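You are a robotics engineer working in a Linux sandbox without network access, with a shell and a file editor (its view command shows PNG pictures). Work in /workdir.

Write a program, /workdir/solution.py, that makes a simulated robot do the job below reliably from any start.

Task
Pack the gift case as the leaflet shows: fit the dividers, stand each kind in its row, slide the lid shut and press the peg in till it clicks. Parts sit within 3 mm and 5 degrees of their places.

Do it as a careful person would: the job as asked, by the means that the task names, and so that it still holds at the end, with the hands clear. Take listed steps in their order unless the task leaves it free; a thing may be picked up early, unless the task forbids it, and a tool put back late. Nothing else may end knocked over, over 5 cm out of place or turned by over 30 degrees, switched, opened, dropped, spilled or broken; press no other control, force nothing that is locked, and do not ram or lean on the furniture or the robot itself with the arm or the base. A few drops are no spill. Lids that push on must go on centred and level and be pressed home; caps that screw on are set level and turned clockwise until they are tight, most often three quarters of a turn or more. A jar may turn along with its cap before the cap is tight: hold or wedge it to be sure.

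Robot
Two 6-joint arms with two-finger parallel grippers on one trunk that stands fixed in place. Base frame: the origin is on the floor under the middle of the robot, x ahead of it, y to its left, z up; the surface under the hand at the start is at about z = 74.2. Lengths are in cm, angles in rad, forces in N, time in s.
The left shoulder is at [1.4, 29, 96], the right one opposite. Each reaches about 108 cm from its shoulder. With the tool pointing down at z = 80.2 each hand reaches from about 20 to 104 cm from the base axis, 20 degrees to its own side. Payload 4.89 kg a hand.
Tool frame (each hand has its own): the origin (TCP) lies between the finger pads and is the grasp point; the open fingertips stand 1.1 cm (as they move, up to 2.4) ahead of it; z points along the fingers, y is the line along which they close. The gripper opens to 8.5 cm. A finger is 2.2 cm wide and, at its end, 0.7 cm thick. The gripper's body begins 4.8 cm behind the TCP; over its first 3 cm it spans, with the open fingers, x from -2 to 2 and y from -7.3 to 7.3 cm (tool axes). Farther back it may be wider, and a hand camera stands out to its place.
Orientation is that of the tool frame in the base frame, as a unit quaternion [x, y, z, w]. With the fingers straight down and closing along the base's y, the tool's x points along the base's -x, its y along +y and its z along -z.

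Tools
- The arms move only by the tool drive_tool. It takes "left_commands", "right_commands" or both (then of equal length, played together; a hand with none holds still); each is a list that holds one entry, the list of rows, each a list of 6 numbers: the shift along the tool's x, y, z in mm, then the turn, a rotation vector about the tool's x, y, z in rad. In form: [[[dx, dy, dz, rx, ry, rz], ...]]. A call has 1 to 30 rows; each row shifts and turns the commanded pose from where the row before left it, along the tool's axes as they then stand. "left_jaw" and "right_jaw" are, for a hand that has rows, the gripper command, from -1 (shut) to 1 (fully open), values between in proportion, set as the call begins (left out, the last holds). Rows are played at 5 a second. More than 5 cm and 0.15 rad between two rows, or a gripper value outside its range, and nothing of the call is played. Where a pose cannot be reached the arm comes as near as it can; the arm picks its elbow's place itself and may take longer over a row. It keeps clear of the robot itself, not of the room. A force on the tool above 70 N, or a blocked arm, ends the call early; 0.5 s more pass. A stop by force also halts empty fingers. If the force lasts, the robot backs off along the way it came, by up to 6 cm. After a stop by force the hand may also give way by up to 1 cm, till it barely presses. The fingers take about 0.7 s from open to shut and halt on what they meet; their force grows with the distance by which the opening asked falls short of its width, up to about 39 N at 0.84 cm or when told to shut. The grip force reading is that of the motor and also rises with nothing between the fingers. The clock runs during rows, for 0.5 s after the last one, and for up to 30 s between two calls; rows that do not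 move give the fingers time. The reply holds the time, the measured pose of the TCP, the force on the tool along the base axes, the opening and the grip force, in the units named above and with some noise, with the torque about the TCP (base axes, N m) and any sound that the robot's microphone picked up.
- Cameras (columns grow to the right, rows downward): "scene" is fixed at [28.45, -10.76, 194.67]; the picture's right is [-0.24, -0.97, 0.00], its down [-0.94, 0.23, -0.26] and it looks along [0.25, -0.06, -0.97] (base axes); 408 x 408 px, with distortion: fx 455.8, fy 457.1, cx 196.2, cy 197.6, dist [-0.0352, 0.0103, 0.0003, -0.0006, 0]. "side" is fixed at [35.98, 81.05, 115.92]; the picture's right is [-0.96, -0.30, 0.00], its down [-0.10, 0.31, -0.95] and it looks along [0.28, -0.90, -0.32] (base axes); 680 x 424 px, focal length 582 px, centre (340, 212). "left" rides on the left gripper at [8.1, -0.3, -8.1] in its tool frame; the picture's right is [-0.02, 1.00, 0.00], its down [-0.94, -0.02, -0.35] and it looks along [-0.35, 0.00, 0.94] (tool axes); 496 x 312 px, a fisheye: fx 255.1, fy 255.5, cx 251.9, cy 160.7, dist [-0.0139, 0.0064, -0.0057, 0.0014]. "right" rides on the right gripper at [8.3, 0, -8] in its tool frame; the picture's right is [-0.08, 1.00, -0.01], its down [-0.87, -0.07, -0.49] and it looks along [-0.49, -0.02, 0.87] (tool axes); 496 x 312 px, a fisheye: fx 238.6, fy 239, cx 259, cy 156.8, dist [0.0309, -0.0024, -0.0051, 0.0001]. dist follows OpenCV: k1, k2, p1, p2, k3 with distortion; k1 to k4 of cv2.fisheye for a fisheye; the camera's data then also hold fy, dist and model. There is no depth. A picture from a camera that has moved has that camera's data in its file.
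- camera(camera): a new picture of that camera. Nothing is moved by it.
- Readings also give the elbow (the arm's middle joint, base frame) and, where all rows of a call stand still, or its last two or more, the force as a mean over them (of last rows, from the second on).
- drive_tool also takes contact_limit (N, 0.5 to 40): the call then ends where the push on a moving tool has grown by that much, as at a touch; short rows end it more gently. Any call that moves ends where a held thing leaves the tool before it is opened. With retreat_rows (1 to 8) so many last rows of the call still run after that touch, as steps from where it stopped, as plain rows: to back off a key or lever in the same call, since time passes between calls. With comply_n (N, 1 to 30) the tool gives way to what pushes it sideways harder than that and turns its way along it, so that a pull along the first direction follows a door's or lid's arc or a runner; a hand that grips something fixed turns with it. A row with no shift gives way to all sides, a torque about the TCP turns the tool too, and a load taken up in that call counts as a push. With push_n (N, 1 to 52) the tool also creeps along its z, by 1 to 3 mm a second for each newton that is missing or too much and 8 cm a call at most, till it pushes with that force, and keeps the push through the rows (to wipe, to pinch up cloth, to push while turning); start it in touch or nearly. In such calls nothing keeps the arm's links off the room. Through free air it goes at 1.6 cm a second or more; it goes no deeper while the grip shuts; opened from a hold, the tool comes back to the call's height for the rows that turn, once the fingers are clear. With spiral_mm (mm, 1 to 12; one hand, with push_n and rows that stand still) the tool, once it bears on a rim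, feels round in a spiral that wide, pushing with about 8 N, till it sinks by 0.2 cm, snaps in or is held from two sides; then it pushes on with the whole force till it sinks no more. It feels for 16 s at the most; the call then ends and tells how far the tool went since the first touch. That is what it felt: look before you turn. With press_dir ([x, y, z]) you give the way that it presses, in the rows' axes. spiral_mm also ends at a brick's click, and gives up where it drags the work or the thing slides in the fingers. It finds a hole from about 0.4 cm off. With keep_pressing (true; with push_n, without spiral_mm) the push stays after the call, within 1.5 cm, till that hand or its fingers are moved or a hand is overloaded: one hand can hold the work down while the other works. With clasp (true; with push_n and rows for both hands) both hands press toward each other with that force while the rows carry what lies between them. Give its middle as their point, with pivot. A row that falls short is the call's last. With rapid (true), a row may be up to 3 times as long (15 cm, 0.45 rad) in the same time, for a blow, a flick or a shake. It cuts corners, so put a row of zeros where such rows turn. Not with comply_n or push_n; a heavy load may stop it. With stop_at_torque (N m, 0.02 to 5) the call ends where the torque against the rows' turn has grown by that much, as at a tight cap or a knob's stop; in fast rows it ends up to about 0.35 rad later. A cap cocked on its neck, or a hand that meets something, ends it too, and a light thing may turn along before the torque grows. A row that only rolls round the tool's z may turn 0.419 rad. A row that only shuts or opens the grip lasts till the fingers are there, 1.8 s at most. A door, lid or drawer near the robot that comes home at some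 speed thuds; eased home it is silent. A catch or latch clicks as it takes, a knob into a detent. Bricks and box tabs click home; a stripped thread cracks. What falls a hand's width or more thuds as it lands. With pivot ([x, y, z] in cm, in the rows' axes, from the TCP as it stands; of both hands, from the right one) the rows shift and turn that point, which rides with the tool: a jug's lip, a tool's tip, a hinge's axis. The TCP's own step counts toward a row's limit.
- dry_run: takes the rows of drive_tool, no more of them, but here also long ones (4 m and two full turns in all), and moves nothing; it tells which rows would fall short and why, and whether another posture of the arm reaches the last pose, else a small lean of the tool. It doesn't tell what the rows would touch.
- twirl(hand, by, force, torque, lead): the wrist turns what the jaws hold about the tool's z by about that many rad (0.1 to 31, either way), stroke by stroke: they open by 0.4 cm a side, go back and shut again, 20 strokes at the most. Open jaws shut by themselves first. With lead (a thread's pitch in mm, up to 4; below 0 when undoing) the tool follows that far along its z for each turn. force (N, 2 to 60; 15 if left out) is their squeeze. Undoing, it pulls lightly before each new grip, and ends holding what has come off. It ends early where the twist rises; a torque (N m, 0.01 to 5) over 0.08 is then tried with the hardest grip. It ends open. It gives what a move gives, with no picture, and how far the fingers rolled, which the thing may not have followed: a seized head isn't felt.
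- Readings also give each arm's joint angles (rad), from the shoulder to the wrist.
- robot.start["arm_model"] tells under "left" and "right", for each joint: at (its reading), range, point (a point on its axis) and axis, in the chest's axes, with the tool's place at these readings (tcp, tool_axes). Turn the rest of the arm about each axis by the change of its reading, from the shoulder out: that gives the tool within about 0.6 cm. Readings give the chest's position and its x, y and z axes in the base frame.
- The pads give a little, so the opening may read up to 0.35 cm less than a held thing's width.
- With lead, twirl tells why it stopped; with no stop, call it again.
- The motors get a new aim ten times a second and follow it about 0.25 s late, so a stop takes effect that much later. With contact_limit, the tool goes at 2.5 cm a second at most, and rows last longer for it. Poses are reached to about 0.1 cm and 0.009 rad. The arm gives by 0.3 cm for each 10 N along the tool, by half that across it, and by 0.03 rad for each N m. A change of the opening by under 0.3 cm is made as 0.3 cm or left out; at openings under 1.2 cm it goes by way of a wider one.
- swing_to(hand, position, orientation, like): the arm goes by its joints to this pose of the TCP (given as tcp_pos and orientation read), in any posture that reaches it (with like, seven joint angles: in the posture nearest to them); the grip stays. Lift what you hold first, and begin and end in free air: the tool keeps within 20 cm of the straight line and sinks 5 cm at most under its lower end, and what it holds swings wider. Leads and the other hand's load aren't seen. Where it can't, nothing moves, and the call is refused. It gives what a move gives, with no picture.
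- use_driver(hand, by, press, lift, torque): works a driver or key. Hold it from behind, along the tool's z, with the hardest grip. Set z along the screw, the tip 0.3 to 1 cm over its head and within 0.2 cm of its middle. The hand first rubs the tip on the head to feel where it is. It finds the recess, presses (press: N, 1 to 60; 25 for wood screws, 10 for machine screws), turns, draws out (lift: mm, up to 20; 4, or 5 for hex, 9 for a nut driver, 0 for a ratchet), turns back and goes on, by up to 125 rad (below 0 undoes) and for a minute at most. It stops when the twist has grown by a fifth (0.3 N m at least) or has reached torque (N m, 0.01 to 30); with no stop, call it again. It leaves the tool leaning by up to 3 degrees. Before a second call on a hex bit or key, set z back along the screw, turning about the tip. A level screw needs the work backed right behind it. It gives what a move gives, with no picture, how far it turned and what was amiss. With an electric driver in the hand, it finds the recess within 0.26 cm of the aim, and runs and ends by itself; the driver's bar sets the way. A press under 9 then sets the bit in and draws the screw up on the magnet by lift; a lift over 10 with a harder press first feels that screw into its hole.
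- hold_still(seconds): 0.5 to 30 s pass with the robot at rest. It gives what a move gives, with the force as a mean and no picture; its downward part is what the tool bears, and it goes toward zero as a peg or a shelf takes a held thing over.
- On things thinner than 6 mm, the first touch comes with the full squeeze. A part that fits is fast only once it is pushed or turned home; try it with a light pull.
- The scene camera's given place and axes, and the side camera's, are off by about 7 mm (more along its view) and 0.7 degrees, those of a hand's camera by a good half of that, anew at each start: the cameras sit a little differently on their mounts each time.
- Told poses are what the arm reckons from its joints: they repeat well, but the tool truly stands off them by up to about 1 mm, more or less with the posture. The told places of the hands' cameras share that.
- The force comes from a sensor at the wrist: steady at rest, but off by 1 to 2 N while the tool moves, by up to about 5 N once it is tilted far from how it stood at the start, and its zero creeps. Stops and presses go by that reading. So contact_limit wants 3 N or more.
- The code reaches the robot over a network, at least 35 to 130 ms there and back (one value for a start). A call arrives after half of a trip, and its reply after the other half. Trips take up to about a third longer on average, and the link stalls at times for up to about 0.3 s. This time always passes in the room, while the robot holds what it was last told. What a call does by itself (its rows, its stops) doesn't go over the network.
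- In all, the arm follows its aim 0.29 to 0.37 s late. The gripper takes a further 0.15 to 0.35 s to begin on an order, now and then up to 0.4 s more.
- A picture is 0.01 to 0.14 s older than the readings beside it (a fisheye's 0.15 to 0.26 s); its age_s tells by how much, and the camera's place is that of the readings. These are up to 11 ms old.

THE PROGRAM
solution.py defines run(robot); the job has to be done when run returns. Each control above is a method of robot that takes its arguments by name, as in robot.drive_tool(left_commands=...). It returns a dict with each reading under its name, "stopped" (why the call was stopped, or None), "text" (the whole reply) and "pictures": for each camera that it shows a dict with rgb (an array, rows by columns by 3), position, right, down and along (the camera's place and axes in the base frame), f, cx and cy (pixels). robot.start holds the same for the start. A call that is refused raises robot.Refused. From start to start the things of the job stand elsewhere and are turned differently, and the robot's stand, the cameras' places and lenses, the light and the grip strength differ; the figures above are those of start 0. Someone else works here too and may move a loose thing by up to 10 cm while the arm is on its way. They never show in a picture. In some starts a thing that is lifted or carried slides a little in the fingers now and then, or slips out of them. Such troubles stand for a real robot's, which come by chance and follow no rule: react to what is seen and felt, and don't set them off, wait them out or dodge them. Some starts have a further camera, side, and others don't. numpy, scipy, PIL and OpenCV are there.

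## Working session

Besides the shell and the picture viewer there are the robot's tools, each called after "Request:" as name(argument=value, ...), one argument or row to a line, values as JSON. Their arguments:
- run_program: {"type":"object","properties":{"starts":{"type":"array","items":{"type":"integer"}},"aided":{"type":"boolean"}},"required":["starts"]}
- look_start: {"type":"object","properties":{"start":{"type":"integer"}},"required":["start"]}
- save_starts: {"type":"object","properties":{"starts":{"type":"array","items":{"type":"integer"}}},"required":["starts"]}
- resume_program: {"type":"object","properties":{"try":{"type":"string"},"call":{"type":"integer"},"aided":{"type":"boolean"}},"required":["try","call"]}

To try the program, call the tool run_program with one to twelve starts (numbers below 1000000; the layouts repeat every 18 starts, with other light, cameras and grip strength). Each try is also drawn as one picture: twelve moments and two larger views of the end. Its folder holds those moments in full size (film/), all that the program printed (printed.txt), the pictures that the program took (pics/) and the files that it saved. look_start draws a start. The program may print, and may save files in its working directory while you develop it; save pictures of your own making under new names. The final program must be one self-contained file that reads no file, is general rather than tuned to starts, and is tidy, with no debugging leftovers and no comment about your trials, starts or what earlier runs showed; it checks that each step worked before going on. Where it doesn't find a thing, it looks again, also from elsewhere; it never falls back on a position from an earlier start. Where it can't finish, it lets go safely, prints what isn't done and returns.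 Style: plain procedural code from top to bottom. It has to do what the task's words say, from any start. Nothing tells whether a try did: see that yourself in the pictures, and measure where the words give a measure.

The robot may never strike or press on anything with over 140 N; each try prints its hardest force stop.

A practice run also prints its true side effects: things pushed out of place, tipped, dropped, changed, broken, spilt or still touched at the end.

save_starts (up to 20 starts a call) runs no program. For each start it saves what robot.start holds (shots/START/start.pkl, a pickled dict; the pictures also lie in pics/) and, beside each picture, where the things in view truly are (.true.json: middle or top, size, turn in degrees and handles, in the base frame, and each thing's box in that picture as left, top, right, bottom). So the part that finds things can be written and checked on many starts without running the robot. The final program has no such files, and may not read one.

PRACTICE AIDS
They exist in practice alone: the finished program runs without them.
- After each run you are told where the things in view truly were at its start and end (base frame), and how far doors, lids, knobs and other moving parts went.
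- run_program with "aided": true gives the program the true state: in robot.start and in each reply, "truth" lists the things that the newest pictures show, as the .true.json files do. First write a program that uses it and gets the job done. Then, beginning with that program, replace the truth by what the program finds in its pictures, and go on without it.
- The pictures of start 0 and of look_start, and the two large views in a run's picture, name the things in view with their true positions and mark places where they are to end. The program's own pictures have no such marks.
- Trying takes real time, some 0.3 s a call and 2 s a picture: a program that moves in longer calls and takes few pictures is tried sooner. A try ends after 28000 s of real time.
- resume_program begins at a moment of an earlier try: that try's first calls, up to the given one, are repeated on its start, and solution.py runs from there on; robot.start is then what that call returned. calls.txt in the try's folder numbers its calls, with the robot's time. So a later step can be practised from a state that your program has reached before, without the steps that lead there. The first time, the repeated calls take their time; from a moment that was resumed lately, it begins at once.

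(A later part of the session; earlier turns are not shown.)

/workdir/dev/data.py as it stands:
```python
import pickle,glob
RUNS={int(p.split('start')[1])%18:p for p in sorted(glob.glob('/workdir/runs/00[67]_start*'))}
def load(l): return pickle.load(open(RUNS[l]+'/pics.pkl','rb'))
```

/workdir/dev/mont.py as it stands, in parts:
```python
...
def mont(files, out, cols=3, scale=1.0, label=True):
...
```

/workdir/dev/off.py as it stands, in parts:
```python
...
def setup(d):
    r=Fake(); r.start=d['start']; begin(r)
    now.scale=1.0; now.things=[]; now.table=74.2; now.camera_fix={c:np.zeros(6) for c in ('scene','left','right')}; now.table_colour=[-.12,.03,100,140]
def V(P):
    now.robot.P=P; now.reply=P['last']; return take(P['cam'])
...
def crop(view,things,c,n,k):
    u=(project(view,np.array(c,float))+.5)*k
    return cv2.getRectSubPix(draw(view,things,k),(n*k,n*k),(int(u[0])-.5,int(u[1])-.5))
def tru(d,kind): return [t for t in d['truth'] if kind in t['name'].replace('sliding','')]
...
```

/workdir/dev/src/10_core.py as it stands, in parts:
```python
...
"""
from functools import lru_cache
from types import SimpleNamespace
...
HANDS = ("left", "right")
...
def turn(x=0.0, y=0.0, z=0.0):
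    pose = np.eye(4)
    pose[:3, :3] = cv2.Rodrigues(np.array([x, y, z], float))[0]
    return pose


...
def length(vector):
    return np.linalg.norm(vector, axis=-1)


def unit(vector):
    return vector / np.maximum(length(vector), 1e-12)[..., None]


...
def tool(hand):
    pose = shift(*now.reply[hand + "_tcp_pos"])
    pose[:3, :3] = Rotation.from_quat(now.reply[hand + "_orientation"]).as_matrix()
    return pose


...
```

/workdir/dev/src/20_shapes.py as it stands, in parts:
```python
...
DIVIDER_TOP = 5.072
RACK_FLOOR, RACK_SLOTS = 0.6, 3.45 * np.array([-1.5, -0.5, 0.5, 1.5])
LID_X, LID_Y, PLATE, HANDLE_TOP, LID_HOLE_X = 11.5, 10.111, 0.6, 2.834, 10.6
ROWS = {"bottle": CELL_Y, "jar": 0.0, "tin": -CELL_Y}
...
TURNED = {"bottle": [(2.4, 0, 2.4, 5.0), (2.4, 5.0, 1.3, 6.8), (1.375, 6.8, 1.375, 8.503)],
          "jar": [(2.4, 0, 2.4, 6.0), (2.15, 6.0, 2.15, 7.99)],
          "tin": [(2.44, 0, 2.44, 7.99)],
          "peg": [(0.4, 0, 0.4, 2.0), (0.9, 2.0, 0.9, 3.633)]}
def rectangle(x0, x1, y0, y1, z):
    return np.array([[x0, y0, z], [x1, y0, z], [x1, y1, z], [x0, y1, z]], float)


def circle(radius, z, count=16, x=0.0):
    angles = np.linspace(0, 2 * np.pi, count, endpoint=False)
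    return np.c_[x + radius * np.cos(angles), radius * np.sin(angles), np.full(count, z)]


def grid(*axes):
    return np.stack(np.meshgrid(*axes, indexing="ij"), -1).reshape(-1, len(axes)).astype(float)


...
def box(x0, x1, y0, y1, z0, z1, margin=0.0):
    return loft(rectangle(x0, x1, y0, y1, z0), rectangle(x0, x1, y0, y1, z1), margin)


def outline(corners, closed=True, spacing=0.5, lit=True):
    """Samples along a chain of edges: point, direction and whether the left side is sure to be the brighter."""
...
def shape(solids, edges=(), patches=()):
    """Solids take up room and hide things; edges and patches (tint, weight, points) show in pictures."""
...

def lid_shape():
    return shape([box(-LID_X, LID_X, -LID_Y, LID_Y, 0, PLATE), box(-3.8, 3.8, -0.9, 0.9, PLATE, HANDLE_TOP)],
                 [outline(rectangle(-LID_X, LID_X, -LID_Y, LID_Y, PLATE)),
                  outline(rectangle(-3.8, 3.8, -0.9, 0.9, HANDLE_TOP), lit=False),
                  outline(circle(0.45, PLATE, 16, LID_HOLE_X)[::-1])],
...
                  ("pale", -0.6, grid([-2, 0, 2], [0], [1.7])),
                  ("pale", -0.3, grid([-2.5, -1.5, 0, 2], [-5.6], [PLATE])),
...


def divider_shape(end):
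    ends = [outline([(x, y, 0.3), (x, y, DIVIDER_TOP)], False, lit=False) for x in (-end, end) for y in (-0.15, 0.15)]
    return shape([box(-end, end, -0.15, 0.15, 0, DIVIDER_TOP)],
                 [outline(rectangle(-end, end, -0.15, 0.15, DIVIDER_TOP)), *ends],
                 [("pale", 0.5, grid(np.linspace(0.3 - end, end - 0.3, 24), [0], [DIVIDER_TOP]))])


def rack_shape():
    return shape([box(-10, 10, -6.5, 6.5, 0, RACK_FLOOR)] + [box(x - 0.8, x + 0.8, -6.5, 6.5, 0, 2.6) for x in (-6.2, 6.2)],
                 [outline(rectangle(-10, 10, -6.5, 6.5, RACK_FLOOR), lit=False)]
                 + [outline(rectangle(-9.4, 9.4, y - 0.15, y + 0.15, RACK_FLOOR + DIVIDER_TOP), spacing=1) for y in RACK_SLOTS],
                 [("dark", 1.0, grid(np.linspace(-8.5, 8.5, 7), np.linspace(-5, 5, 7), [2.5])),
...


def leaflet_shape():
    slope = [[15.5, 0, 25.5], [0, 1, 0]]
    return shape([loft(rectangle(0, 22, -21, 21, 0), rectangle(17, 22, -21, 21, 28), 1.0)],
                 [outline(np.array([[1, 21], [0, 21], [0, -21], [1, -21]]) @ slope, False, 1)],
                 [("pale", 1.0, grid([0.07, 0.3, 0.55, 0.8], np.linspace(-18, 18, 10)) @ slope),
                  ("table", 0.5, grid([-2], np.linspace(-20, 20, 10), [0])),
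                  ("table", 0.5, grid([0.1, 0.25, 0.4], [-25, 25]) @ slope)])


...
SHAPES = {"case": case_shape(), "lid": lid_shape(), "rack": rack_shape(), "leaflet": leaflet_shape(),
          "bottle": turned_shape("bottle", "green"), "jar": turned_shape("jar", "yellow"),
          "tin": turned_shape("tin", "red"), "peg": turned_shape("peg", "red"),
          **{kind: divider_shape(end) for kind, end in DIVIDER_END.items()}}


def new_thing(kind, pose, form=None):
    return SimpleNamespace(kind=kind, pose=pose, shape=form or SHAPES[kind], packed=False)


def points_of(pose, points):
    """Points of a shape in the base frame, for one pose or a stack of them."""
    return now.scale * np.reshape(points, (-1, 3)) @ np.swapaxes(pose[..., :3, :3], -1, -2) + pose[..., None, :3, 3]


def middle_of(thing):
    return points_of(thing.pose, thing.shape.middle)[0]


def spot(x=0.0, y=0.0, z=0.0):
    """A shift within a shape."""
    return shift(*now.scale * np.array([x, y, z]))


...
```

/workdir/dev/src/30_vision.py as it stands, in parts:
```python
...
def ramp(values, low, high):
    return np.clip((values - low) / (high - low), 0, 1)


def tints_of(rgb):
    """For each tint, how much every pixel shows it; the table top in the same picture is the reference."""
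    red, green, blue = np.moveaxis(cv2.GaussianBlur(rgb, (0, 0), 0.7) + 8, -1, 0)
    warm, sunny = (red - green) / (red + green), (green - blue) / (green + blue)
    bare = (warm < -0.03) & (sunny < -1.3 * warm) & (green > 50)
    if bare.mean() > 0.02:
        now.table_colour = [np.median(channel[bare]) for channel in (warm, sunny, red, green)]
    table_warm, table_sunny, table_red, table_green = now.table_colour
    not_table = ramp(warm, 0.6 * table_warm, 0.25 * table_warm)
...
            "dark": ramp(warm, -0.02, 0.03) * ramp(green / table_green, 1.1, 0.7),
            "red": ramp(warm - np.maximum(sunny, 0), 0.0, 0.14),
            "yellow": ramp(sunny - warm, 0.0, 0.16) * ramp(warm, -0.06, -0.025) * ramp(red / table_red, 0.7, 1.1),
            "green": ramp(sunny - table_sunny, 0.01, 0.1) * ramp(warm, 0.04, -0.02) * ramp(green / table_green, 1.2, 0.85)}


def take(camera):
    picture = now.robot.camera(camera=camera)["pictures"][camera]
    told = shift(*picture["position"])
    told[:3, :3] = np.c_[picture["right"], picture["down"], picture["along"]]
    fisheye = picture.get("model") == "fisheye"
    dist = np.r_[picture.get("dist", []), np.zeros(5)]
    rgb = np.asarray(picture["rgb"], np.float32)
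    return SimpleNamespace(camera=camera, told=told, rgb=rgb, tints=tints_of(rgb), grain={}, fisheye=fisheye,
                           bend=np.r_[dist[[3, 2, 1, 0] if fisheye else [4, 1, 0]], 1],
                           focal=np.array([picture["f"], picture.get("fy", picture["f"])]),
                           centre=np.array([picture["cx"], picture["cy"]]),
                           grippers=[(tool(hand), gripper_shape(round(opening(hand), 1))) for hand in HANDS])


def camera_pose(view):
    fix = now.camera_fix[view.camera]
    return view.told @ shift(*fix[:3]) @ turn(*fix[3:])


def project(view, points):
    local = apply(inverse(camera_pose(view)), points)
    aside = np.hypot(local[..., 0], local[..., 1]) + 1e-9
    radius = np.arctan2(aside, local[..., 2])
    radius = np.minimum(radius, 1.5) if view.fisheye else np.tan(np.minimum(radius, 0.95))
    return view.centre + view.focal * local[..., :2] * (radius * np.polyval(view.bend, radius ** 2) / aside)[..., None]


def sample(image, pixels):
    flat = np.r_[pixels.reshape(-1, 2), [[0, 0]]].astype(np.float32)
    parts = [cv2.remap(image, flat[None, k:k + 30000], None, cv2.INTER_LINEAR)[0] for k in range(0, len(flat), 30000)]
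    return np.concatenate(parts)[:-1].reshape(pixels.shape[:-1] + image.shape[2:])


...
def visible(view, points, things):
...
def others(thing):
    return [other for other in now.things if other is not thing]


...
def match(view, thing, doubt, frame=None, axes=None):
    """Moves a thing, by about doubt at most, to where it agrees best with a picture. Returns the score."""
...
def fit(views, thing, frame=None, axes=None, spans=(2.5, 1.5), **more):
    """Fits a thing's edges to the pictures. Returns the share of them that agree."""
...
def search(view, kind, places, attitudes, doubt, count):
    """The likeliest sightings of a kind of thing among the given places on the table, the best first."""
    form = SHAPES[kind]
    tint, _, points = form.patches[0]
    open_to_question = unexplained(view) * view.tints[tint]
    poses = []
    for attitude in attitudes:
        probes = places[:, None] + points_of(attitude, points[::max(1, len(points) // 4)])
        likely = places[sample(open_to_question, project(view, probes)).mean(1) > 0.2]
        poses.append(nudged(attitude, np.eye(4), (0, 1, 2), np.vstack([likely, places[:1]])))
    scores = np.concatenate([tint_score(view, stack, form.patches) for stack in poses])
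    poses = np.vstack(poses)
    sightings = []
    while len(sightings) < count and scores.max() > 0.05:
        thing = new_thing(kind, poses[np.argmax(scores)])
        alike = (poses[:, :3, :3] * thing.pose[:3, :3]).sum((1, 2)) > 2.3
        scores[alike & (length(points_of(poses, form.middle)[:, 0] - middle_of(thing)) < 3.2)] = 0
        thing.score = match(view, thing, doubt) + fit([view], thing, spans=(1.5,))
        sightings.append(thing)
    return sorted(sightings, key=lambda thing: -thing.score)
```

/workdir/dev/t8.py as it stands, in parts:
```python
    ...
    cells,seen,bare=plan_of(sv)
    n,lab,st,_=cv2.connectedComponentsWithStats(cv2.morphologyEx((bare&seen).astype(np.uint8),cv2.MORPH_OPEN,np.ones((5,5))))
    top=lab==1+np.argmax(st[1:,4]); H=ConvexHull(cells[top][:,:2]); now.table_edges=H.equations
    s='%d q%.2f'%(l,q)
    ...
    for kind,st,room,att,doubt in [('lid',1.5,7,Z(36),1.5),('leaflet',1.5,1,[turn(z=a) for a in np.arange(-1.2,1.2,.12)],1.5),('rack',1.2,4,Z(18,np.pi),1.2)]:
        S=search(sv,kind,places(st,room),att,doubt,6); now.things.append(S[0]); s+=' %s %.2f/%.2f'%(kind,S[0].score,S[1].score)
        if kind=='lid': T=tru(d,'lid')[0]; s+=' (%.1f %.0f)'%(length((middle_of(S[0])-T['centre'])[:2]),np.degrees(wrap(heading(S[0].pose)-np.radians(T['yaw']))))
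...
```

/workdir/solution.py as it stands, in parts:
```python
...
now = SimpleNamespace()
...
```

```bash
cd /workdir && python3 - <<'E'
p='dev/src/30_vision.py'; s=open(p).read()
a=s.index("    bare = (warm"); b=s.index("def take(")
s=s[:a]+'''    cool = (green + blue - 2 * red) / np.sqrt(red + green + blue)
    bare = (warm < -0.045) & (sunny < -1.3 * warm) & (green > 60)
    if bare.mean() > 0.02:
        now.table_colour = [np.median(channel[bare]) for channel in (cool, sunny, red, green)]
    table_cool, table_sunny, table_red, table_green = now.table_colour
    not_table = ramp(cool / table_cool, 0.45, 0.1)
    return {"table": (1 - not_table) * ramp(sunny - table_sunny, 0.1, 0.05) * ramp(green / table_green, 0.2, 0.35),
            "pale": not_table * ramp(red, min(table_red, 190), min(1.45 * table_red, 235)),
            "dark": ramp(warm, -0.02, 0.03) * ramp(green / table_green, 1.1, 0.7),
            "red": ramp(warm - 0.9 * np.maximum(sunny, 0), 0.0, 0.12),
            "yellow": ramp(sunny - warm, 0.0, 0.16) * ramp(warm, -0.06, -0.025) * ramp(red / table_red, 0.7, 1.1),
            "green": ramp(sunny - table_sunny, 0.01, 0.1) * ramp(warm, 0.04, -0.02) * ramp(green / table_green, 1.2, 0.85)}


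'''+s[b:]
s=s.replace("middle_of(thing)) < 3.2)]","middle_of(thing)) < 2 + form.size / 5)]")
open(p,'w').write(s)
E
sed -i 's/att,doubt,6)/att,doubt,12)/' dev/t8.py; python3 dev/t8.py $(seq 0 17) | cut -c1-150
cat > dev/t9.py <<'E'
exec(open('/workdir/dev/off.py').read())
import pickle
C=pickle.load(open('dev/cal.pkl','rb')); ims=[]
def rectify(v,pose,ur,vr,res):
    U,W=np.meshgrid(np.arange(*ur,res),np.arange(vr[1],vr[0],-res)); im=np.uint8(sample(v.rgb,project(v,points_of(pose,np.dstack([U,W,0*U])).reshape(*U.shape,3)))[...,::-1]).copy()
    for a in range(int(ur[0]),int(ur[1])+1):
        for b in range(int(vr[0]),int(vr[1])+1): cv2.drawMarker(im,(round((a-ur[0])/res),round((vr[1]-b)/res)),(255,0,0) if a%5 or b%5 else (0,0,255),0,3)
    return im
for l in (6,14):
    d=load(l); setup(d); pose,now.scale,_=C[l]; now.camera_fix,T,now.table_edges=pickle.load(open(f'dev/sv{l}.pkl','rb')); now.things=[new_thing(*t) for t in T]
    v=V([P for P in d['pics'] if P['tag']=='lid'][0]); t=now.things[1]; match(v,t,1.5); print(fit([v],t)); ims.append(rectify(v,t.pose@spot(z=PLATE),(-12.5,12.5),(-11,11),.05))
    v=V([P for P in d['pics'] if P['tag']=='rack1'][0]); t=now.things[3]; now.things=now.things[:4]+now.things[8:]; match(v,t,1.5); print(fit([v],t)); ims.append(rectify(v,t.pose@spot(z=2.6),(-12.5,12.5),(-11,11),.05))
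    row=[]
    for k in ROWS:
        best=[]
        for P in d['pics'][3:]:
            v=V(P)
            for t in now.things:
                e=camera_pose(v)[:3,3]-middle_of(t)
                if t.kind==k and visible(v,points_of(t.pose,t.shape.points),others(t)).all(): best.append((length(e)*(.3+unit(e)[2]),len(best),v,t,e))
        _,_,v,t,e=min(best); match(v,t,1.5); print(k,e,fit([v],t)); row.append(rectify(v,t.pose@turn(z=np.arctan2(e[1],e[0])+np.pi/2)@turn(x=np.pi/2),(-3,3),(-1,10),.03))
    ims.append(np.hstack(row))
mont(ims,'v/a.png',3)
E
python3 dev/t9.py
```

```text
0 q0.91 lid 2.17/2.04 (0.3 0) leaflet 1.94/1.80 rack 0.53/0.44 (70.2) goods 4 min 2.63 bottle bad (1.72, 'bottle', [113.0, -37.0]) err 0.4 peg 3.20@0.
1 q0.90 lid 2.60/2.38 (0.1 0) leaflet 3.05/2.33 rack 2.22/1.85 (0.3) goods 9 min 2.24 bottle bad (1.56, 'jar', [108.0, -46.0]) err 0.3 peg 3.00@0.1 2.
2 q0.92 lid 2.64/2.33 (0.1 -0) leaflet 2.92/2.09 rack 2.12/1.61 (0.4) goods 9 min 2.48 tin bad (1.67, 'tin', [100.0, -65.0]) err 0.3 peg 3.20@0.0 2.31
3 q0.91 lid 2.60/2.28 (0.2 0) leaflet 3.06/1.87 rack 2.16/1.75 (0.2) goods 9 min 2.47 tin bad (1.46, 'bottle', [117.0, -37.0]) err 0.2 peg 2.82@0.2 2.
4 q0.90 lid 2.14/2.13 (0.0 180) leaflet 3.05/2.27 rack 1.94/1.45 (0.1) goods 9 min 2.44 bottle bad (1.49, 'jar', [106.0, -51.0]) err 0.3 peg 3.12@0.2 
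5 q0.93 lid 2.68/2.36 (0.2 -0) leaflet 2.72/2.02 rack 2.25/1.80 (0.2) goods 9 min 2.48 bottle bad (1.59, 'tin', [104.0, -72.0]) err 0.4 peg 2.79@0.3 2
6 q0.94 lid 2.51/2.26 (0.1 0) leaflet 1.81/1.80 rack 0.54/0.50 (73.3) goods 6 min 2.43 bottle bad (1.46, 'bottle', [107.0, -61.0]) err 0.4 peg 3.17@0.
7 q0.90 lid 2.33/2.06 (0.0 -0) leaflet 3.27/2.30 rack 2.01/1.76 (0.4) goods 9 min 2.22 bottle bad (1.54, 'tin', [58.0, -43.0]) err 0.2 peg 3.30@0.1 2.
8 q0.94 lid 2.41/2.19 (0.4 1) leaflet 3.08/2.29 rack 2.22/1.77 (0.4) goods 9 min 2.13 tin bad (1.54, 'jar', [105.0, -59.0]) err 0.4 peg 2.86@0.2 2.48@
9 q0.90 lid 2.64/2.33 (0.5 -0) leaflet 2.81/2.13 rack 2.06/1.56 (0.3) goods 9 min 2.56 jar bad (1.5, 'bottle', [128.0, -41.0]) err 0.6 peg 3.06@0.3 2.
10 q0.96 lid 2.41/2.25 (0.2 -0) leaflet 3.14/2.13 rack 1.96/1.51 (0.2) goods 9 min 2.32 bottle bad (1.55, 'tin', [98.0, -72.0]) err 0.3 peg 3.00@0.1 2
11 q0.90 lid 2.17/1.87 (0.2 0) leaflet 2.76/1.88 rack 2.15/1.77 (0.3) goods 9 min 2.16 tin bad (2.38, 'jar', [64.0, 19.0]) err 0.3 peg 3.04@0.0 2.37@2
12 q0.98 lid 2.33/2.19 (0.3 -0) leaflet 2.71/2.20 rack 1.87/1.51 (0.0) goods 9 min 2.38 bottle bad (1.92, 'tin', [123.0, -25.0]) err 0.5 peg 2.86@0.2 
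13 q0.97 lid 2.60/2.34 (0.1 -1) leaflet 2.91/1.64 rack 1.60/1.12 (5.7) goods 6 min 2.23 bottle bad (1.67, 'bottle', [115.0, -67.0]) err 0.3 peg 2.74@0
14 q0.95 lid 2.55/2.29 (0.2 0) leaflet 2.89/2.02 rack 2.28/1.45 (0.3) goods 9 min 2.06 bottle bad (1.48, 'bottle', [107.0, -49.0]) err 0.2 peg 3.17@0.
15 q0.96 lid 2.09/1.97 (0.1 -0) leaflet 3.00/2.27 rack 2.02/1.72 (0.3) goods 9 min 2.51 bottle bad (1.01, 'jar', [98.0, -86.0]) err 0.2 peg 3.15@0.0 2
16 q0.91 lid 2.66/2.35 (0.3 0) leaflet 2.86/1.91 rack 2.28/2.10 (0.4) goods 9 min 2.38 bottle bad (1.53, 'jar', [115.0, -54.0]) err 0.3 peg 3.21@0.3 2
17 q0.95 lid 0.80/0.65 (10.8 1) leaflet 3.23/2.04 rack 1.29/0.81 (5.7) goods 4 min 2.20 tin bad (1.71, 'jar', [117.0, -22.0]) err 0.3 peg 2.93@0.3 2.0
0.8634361233480177
0.0
bottle [-7.69 -0.37 19.98] 0.40963855421686746
jar [-7.29 -2.5  19.74] 0.6
tin [-5.11 -5.68 19.59] 0.5384615384615384
0.933920704845815
0.7093023255813954
bottle [-5.08  5.92 20.55] 0.43373493975903615
jar [-7.75  2.16 20.24] 0.7846153846153846
tin [-7.5   2.95 20.29] 0.6
```

View /workdir/v/a.png

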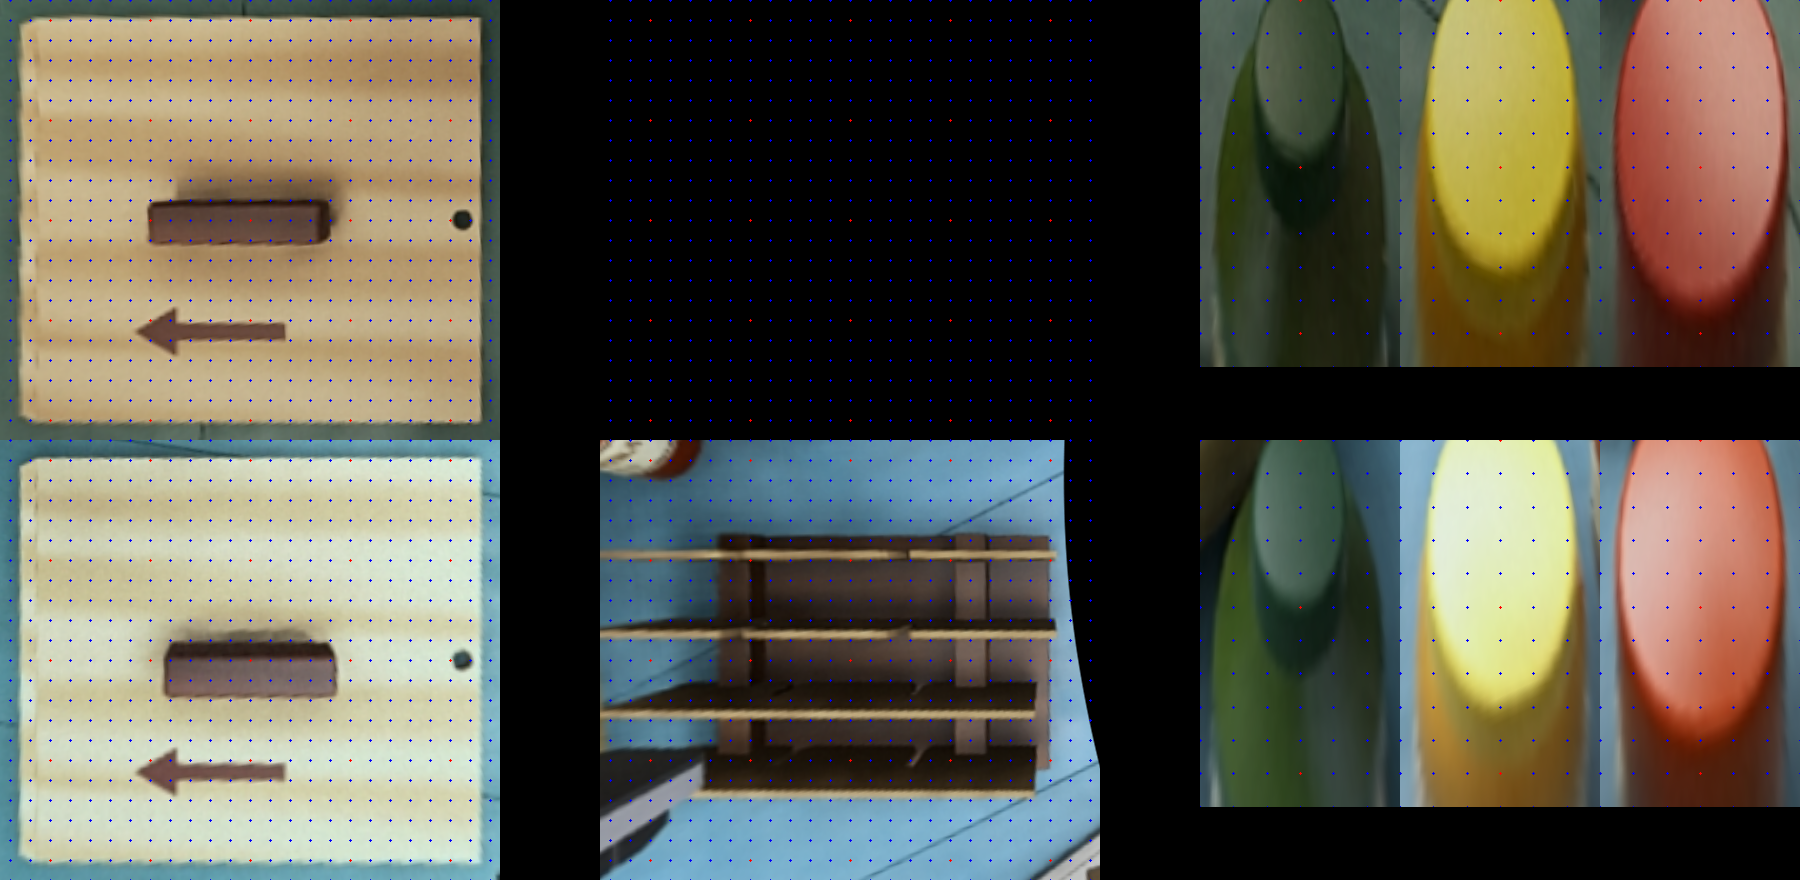

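```bash
cd /workdir && python3 - <<'E'
p='dev/src/20_shapes.py'; s=open(p).read()
a=s.index("def lid_shape"); b=s.index("def divider_shape")
s=s[:a]+'''def lid_shape():
    arrow = [(x, y - 5.58, PLATE) for x, y in [(-5.8, 0), (-3.65, 1.2), (-3.65, 0.42), (1.75, 0.42),
                                               (1.75, -0.42), (-3.65, -0.42), (-3.65, -1.2)]]
    plate = rectangle(0.8 - LID_X, LID_X, -LID_Y, LID_Y, PLATE)
    return shape([box(-LID_X, LID_X, -LID_Y, LID_Y, 0, PLATE), box(-3.8, 3.8, -0.9, 0.9, PLATE, HANDLE_TOP)],
                 [outline(plate, False), outline([(-LID_X, 9.7, PLATE), (-LID_X, -9.7, PLATE)], False, 1.0),
                  outline(arrow, spacing=0.3), outline(circle(0.47, PLATE, 16, LID_HOLE_X)[::-1])],
                 [("pale", 1.0, outline(rectangle(-9.7, 9.7, -8.5, 8.5, PLATE), spacing=3)[:, :3]),
                  ("pale", -0.6, grid([-2, 0, 2], [0], [1.7])),
                  ("pale", -0.3, grid([-4.5, -4, -2, 0], [-5.58], [PLATE])),
                  ("pale", -0.6, outline(rectangle(-13.3, 13.3, -11.9, 11.9, PLATE), spacing=4)[:, :3])])


'''+s[b:]
a=s.index("def rack_shape"); b=s.index("def leaflet_shape")
s=s[:a]+'''def rack_shape():
    """The rack is known by the dividers that stand in it."""
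    return shape([box(-7, 7, -6.3, 6.3, 0, RACK_FLOOR)] + [box(x - 0.8, x + 0.8, -6.3, 6.3, 0, COMB_TOP) for x in (-COMB_X, COMB_X)],
                 [outline(rectangle(-9.4, 9.4, y - 0.15, y + 0.15, RACK_FLOOR + DIVIDER_TOP), spacing=1) for y in RACK_SLOTS],
                 [("dark", 1.0, grid(np.linspace(-8.5, 8.5, 7), np.linspace(-5, 5, 7), [2.5])),
                  ("dark", -0.7, outline(rectangle(-12, 12, -8.5, 8.5, 2.5), spacing=3)[:, :3])])


'''+s[b:]
s=s.replace("RACK_FLOOR, RACK_SLOTS = 0.6,","RACK_FLOOR, COMB_X, COMB_TOP, RACK_SLOTS = 0.6, 6.1, 2.0,")
open(p,'w').write(s)
p='dev/t8.py'; s=open(p).read()
s=s.replace("px)>.9","px)>.6").replace("(bare&seen).astype(np.uint8),","cv2.medianBlur((bare&seen).astype(np.uint8),5),")
open(p,'w').write(s)
E
python3 dev/t8.py $(seq 0 17) | cut -c1-150
cat > dev/t10.py <<'E'
exec(open('/workdir/dev/off.py').read())
import pickle
C=pickle.load(open('dev/cal.pkl','rb')); ims={k:[] for k in TURNED}
for l in range(18):
    d=load(l); setup(d); pose,now.scale,_=C[l]; now.table=pose[2,3]; now.camera_fix,T,now.table_edges=pickle.load(open(f'dev/sv{l}.pkl','rb')); now.things=[new_thing(*t) for t in T]; s='%2d'%l
    V(d['pics'][0])
    for P in d['pics']:
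        if P['tag'] in TURNED and P['cam']=='right':
            v=V(P); t=min([t for t in now.things if t.kind==P['tag']],key=lambda t:length((middle_of(t)-tool('right')[:3,3])[:2])); p=t.pose; now.things.remove(t)
            r=[]
            for k in ([t.kind]+[k for k in ROWS if k!=t.kind!='peg']):
                u=new_thing(k,p); r.append((match(v,u,1.2),fit([v],u),u))
            t=r[0][2]; now.things.append(t); e=min(length((middle_of(t)-T['centre'])[:2]) for T in tru(d,t.kind))
            s+=' | %s %.2f %.2f e%.2f'%(t.kind,*r[0][:2],e)+(' other %.2f %.2f'%max(x[:2] for x in r[1:]) if r[1:] else '')
            ims[t.kind].append(crop(v,[t],middle_of(t)+[0,0,1.5*(t.kind!='peg')],*((50,4) if t.kind=='peg' else (100,2))))
    print(s)
mont(sum([v[:16:2] for v in ims.values()],[]),'v/a.png',8)
E
python3 dev/t10.py
```

```text
0 q0.91 lid 2.21/1.61 (0.4 0) leaflet 1.94/1.80 rack 0.56/0.53 (70.4) goods 3 min 2.63 bottle bad (1.72, 'bottle', [113.0, -37.0]) err 0.3 peg 3.20@0.
1 q0.90 lid 2.65/1.92 (0.0 0) leaflet 3.05/2.33 rack 2.37/2.08 (0.7) goods 9 min 2.24 bottle bad (1.56, 'jar', [108.0, -46.0]) err 0.3 peg 3.00@0.1 2.
2 q0.92 lid 2.76/1.92 (0.1 -0) leaflet 2.92/2.09 rack 2.22/1.95 (0.9) goods 9 min 2.48 tin bad (1.67, 'tin', [100.0, -65.0]) err 0.3 peg 3.20@0.0 2.31
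3 q0.91 lid 2.68/1.86 (0.2 0) leaflet 3.06/1.87 rack 2.24/2.14 (0.2) goods 9 min 2.47 tin bad (1.46, 'bottle', [117.0, -37.0]) err 0.2 peg 2.82@0.2 2.
4 q0.90 lid 2.25/1.76 (0.1 -1) leaflet 3.05/2.27 rack 1.96/1.79 (0.1) goods 9 min 2.44 bottle bad (1.49, 'jar', [106.0, -51.0]) err 0.3 peg 3.12@0.2 2
5 q0.93 lid 2.73/1.91 (0.2 -0) leaflet 2.72/2.02 rack 2.32/2.07 (0.7) goods 9 min 2.48 bottle bad (1.59, 'tin', [104.0, -72.0]) err 0.4 peg 2.79@0.3 2
6 q0.94 lid 2.59/1.83 (0.1 0) leaflet 3.22/2.27 rack 2.53/2.06 (0.1) goods 9 min 2.43 bottle bad (1.46, 'bottle', [107.0, -61.0]) err 0.4 peg 3.17@0.2
7 q0.90 lid 2.39/1.70 (0.1 -0) leaflet 3.27/2.30 rack 2.06/1.95 (0.7) goods 9 min 2.22 bottle bad (1.54, 'tin', [58.0, -43.0]) err 0.2 peg 3.30@0.1 2.
8 q0.94 lid 2.46/1.79 (0.4 1) leaflet 3.08/2.29 rack 2.16/1.81 (0.5) goods 9 min 2.13 tin bad (1.54, 'jar', [105.0, -59.0]) err 0.4 peg 2.86@0.2 2.48@
9 q0.90 lid 2.73/1.90 (0.5 0) leaflet 2.81/2.13 rack 2.12/1.73 (0.4) goods 9 min 2.56 jar bad (1.5, 'bottle', [128.0, -41.0]) err 0.6 peg 3.06@0.3 2.4
10 q0.96 lid 2.54/1.87 (0.2 -0) leaflet 3.14/2.13 rack 2.11/1.92 (0.4) goods 9 min 2.32 bottle bad (1.55, 'tin', [98.0, -72.0]) err 0.3 peg 3.00@0.1 2
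11 q0.90 lid 2.23/1.55 (0.2 0) leaflet 2.76/1.88 rack 2.10/1.82 (0.3) goods 9 min 2.16 tin bad (2.38, 'jar', [64.0, 19.0]) err 0.3 peg 3.04@0.0 2.37@2
12 q0.98 lid 2.42/1.79 (0.3 -0) leaflet 2.71/2.20 rack 1.80/1.43 (0.8) goods 9 min 2.38 bottle bad (1.92, 'tin', [123.0, -25.0]) err 0.5 peg 2.86@0.2 
13 q0.97 lid 2.68/1.88 (0.2 -1) leaflet 2.91/1.95 rack 2.21/1.65 (0.6) goods 6 min 2.23 bottle bad (1.67, 'bottle', [115.0, -67.0]) err 0.3 peg 2.74@0
14 q0.95 lid 2.73/1.91 (0.2 0) leaflet 2.89/2.02 rack 2.28/1.92 (0.3) goods 9 min 2.06 bottle bad (1.48, 'bottle', [107.0, -49.0]) err 0.2 peg 3.17@0.
15 q0.96 lid 2.12/1.55 (0.0 -0) leaflet 3.00/2.27 rack 1.98/1.54 (0.9) goods 9 min 2.51 bottle bad (1.01, 'jar', [98.0, -86.0]) err 0.2 peg 3.15@0.0 2
16 q0.91 lid 2.75/1.90 (0.3 0) leaflet 2.86/1.91 rack 2.23/2.17 (0.5) goods 9 min 2.38 bottle bad (1.53, 'jar', [115.0, -54.0]) err 0.3 peg 3.21@0.3 2
17 q0.95 lid 0.81/0.78 (75.0 108) leaflet 3.23/2.05 rack 2.07/1.87 (0.6) goods 9 min 2.20 tin bad (1.71, 'jar', [117.0, -22.0]) err 0.5 peg 2.93@0.3 2
 0 | bottle 1.68 0.48 e0.07 other 0.96 0.25 | jar 1.85 0.76 e0.04 other 1.17 0.31 | tin 2.04 0.46 e0.09 other 1.24 0.34 | peg 2.52 0.59 e0.13Traceback (most recent call last):
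  File "/workdir/dev/t10.py", line 9, in <module>
    v=V(P); t=min([t for t in now.things if t.kind==P['tag']],key=lambda t:length((middle_of(t)-tool('right')[:3,3])[:2])); p=t.pose; now.things.remove(t)
                                                                                                                                      ~~~~~~~~~~~~~~~~~^^^
ValueError: The truth value of an array with more than one element is ambiguous. Use a.any() or a.all()
```

View /workdir/v/a.png

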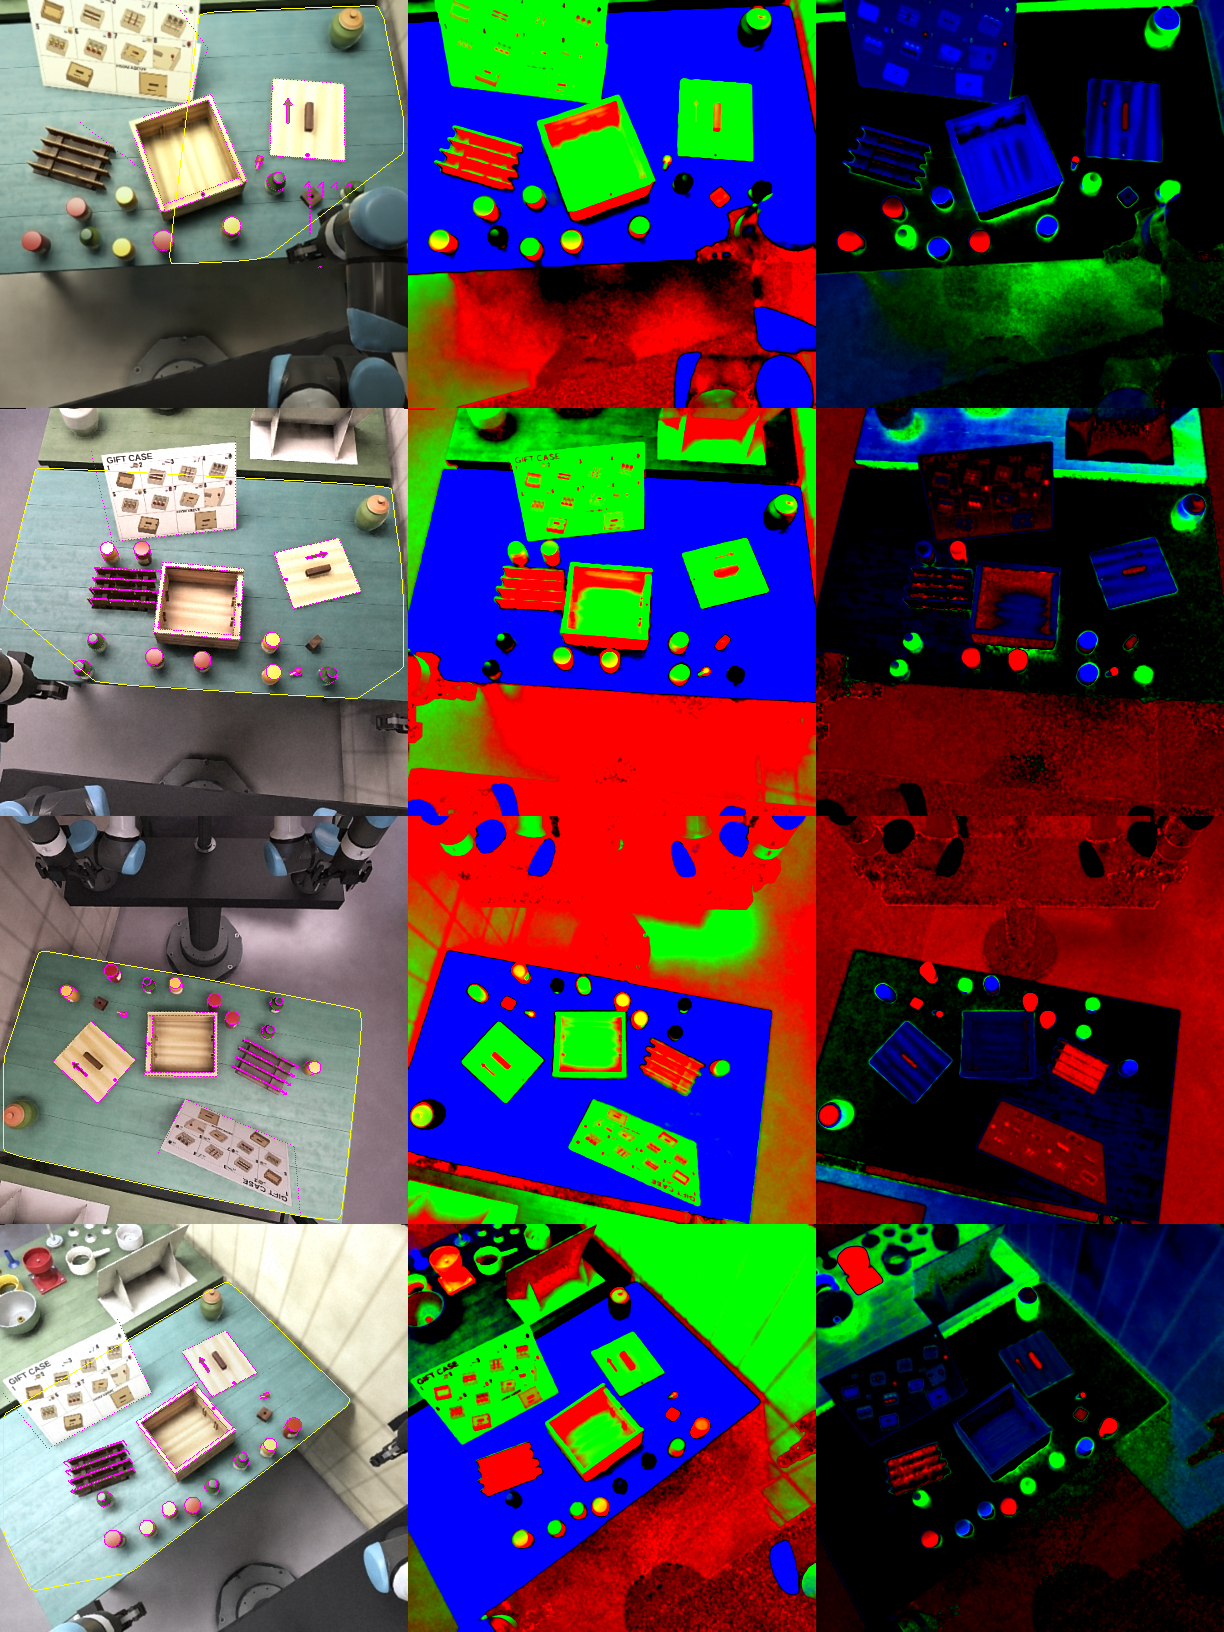

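```bash
cd /workdir && python3 - <<'E'
p='dev/src/30_vision.py'; s=open(p).read()
s=s.replace("def tints_of(rgb):","def tints_of(view):").replace("cv2.GaussianBlur(rgb, (0, 0), 0.7) + 8","cv2.GaussianBlur(view.rgb, (0, 0), 0.7) + 8")
s=s.replace('''    bare = (warm < -0.045) & (sunny < -1.3 * warm) & (green > 60)
    if bare.mean() > 0.02:
        now.table_colour = [np.median(channel[bare]) for channel in (cool, sunny, red, green)]
''','''    probes = sample(np.dstack([cool, sunny, red, green]), project(view, grid(range(50, 100, 2), range(-50, 50, 2), [now.table])))
    bare = probes[(probes[:, 0] > 0.3) & (probes[:, 3] > 50)]
    if len(bare) > 20:
        now.table_colour = np.median(bare, 0)
''')
s=s.replace("    return SimpleNamespace(camera=camera, told=told, rgb=rgb, tints=tints_of(rgb), grain","    view = SimpleNamespace(camera=camera, told=told, rgb=rgb, grain").replace("for hand in HANDS])\n","for hand in HANDS])\n    view.tints = tints_of(view)\n    return view\n")
open(p,'w').write(s)
p='dev/src/20_shapes.py'; s=open(p).read()
s=s.replace('''def new_thing(kind, pose, form=None):
    return SimpleNamespace(kind=kind, pose=pose, shape=form or SHAPES[kind], packed=False)''','''Thing = make_dataclass("Thing", ["kind", "pose", "shape", "score", "packed"], eq=False)


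def new_thing(kind, pose, form=None):
    return Thing(kind, pose, form or SHAPES[kind], 0.0, False)''').replace("DIVIDER_END.items()}}\n\n\n","DIVIDER_END.items()}}\n")
open(p,'w').write(s)
p='dev/t8.py'; s=open(p).read()
s=s.replace("top=lab==1+np.argmax(st[1:,4]);","top=(lab>0)&(st[lab,4]>400)&np.isin(lab,lab[length(cells-pose[:3,3])<28]);")
open(p,'w').write(s)
E
sed -i 's/^from functools import lru_cache/from dataclasses import make_dataclass\nfrom functools import lru_cache/' dev/src/10_core.py
python3 dev/t8.py $(seq 0 17) | cut -c1-125 | grep -v "lid 2.*leaflet [23].*goods 9"; python3 dev/t10.py
```

```text
15 q0.97 lid 0.87/0.71 (71.8 -112) leaflet 2.99/2.28 rack 1.74/1.49 (0.9) goods 9 min 2.48 bottle bad (1.68, 'bottle', [109.0
17 q0.95 lid 0.73/0.68 (51.6 109) leaflet 3.22/2.06 rack 2.03/1.84 (0.6) goods 9 min 2.16 tin bad (1.72, 'jar', [118.0, -22.0
 0 | bottle 1.76 0.49 e0.09 other 0.89 0.27 | jar 1.84 0.81 e0.04 other 1.16 0.29 | tin 1.99 0.46 e0.09 other 1.21 0.32 | peg 2.52 0.59 e0.14
 1 | bottle 1.67 0.51 e0.17 other 0.90 0.44 | jar 2.03 0.82 e0.07 other 1.21 0.28 | tin 1.86 0.45 e0.04 other 1.06 0.40 | peg 2.53 0.69 e0.04
 2 | bottle 1.60 0.54 e0.06 other 0.80 0.27 | jar 1.90 0.76 e0.01 other 1.07 0.29 | tin 2.06 0.60 e0.10 other 1.29 0.39 | peg 2.51 0.56 e0.07
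 3 | bottle 1.49 0.46 e0.05 other 0.76 0.40 | jar 1.95 0.72 e0.08 other 1.10 0.25 | tin 2.08 0.65 e0.04 other 1.18 0.30 | peg 2.54 0.66 e0.05
 4 | bottle 1.49 0.52 e0.18 other 1.00 0.38 | jar 2.10 0.87 e0.06 other 1.26 0.26 | tin 2.05 0.35 e0.12 other 1.16 0.31 | peg 2.54 0.67 e0.09
 5 | bottle 1.81 0.46 e0.05 other 0.82 0.37 | jar 1.70 0.67 e0.11 other 1.04 0.22 | tin 1.97 0.48 e0.29 other 1.28 0.44 | peg 2.57 0.57 e0.13
 6 | bottle 1.83 0.39 e0.10 other 0.93 0.32 | jar 2.21 0.60 e0.04 other 1.15 0.23 | tin 2.05 0.52 e0.15 other 1.18 0.37 | peg 2.56 0.62 e0.03
 7 | bottle 1.82 0.45 e0.17 other 0.92 0.44 | jar 1.76 0.86 e0.02 other 1.15 0.23 | tin 1.98 0.49 e0.23 other 1.22 0.35 | peg 2.56 0.68 e0.08
 8 | bottle 1.53 0.51 e0.09 other 0.87 0.46 | jar 1.68 0.70 e0.06 other 1.09 0.29 | tin 1.86 0.57 e0.14 other 1.36 0.48 | peg 2.59 0.64 e0.04
 9 | bottle 1.94 0.57 e0.06 other 0.85 0.56 | jar 1.63 0.84 e0.09 other 1.10 0.33 | tin 1.92 0.49 e0.11 other 1.27 0.43 | peg 2.47 0.74 e0.14
10 | bottle 1.75 0.60 e0.10 other 0.77 0.54 | jar 1.80 0.72 e0.06 other 1.14 0.29 | tin 1.85 0.51 e0.09 other 1.30 0.46 | peg 2.57 0.59 e0.08
11 | bottle 1.89 0.50 e0.07 other 0.73 0.35 | jar 1.89 0.64 e0.11 other 1.03 0.18 | tin 2.10 0.60 e0.14 other 1.27 0.42 | peg 2.63 0.64 e0.11
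12 | bottle 1.71 0.57 e0.03 other 0.82 0.35 | jar 1.87 0.82 e0.06 other 1.09 0.27 | tin 2.13 0.43 e0.09 other 1.22 0.33 | peg 2.50 0.71 e0.01
13 | bottle 1.44 0.46 e0.13 other 0.71 0.31 | jar 1.84 0.65 e0.08 other 1.08 0.31 | tin 1.82 0.67 e0.06 other 1.07 0.40 | peg 2.41 0.54 e0.06
14 | bottle 1.79 0.49 e0.13 other 0.74 0.29 | jar 2.05 0.85 e0.06 other 1.15 0.32 | tin 2.11 0.62 e0.08 other 1.28 0.40 | peg 2.56 0.66 e0.04
15 | bottle 1.73 0.47 e0.09 other 0.84 0.37 | jar 1.86 0.63 e0.07 other 1.10 0.26 | tin 1.88 0.51 e0.21 other 1.24 0.37 | peg 2.09 0.59 e0.04
16 | bottle 1.52 0.42 e0.13 other 0.59 0.29 | jar 2.02 0.73 e0.01 other 1.10 0.34 | tin 1.88 0.29 e0.08 other 1.11 0.40 | peg 2.69 0.61 e0.10
17 | bottle 1.53 0.55 e0.12 other 0.70 0.40 | jar 1.83 0.81 e0.02 other 1.09 0.25 | peg 2.33 0.56 e0.02
```

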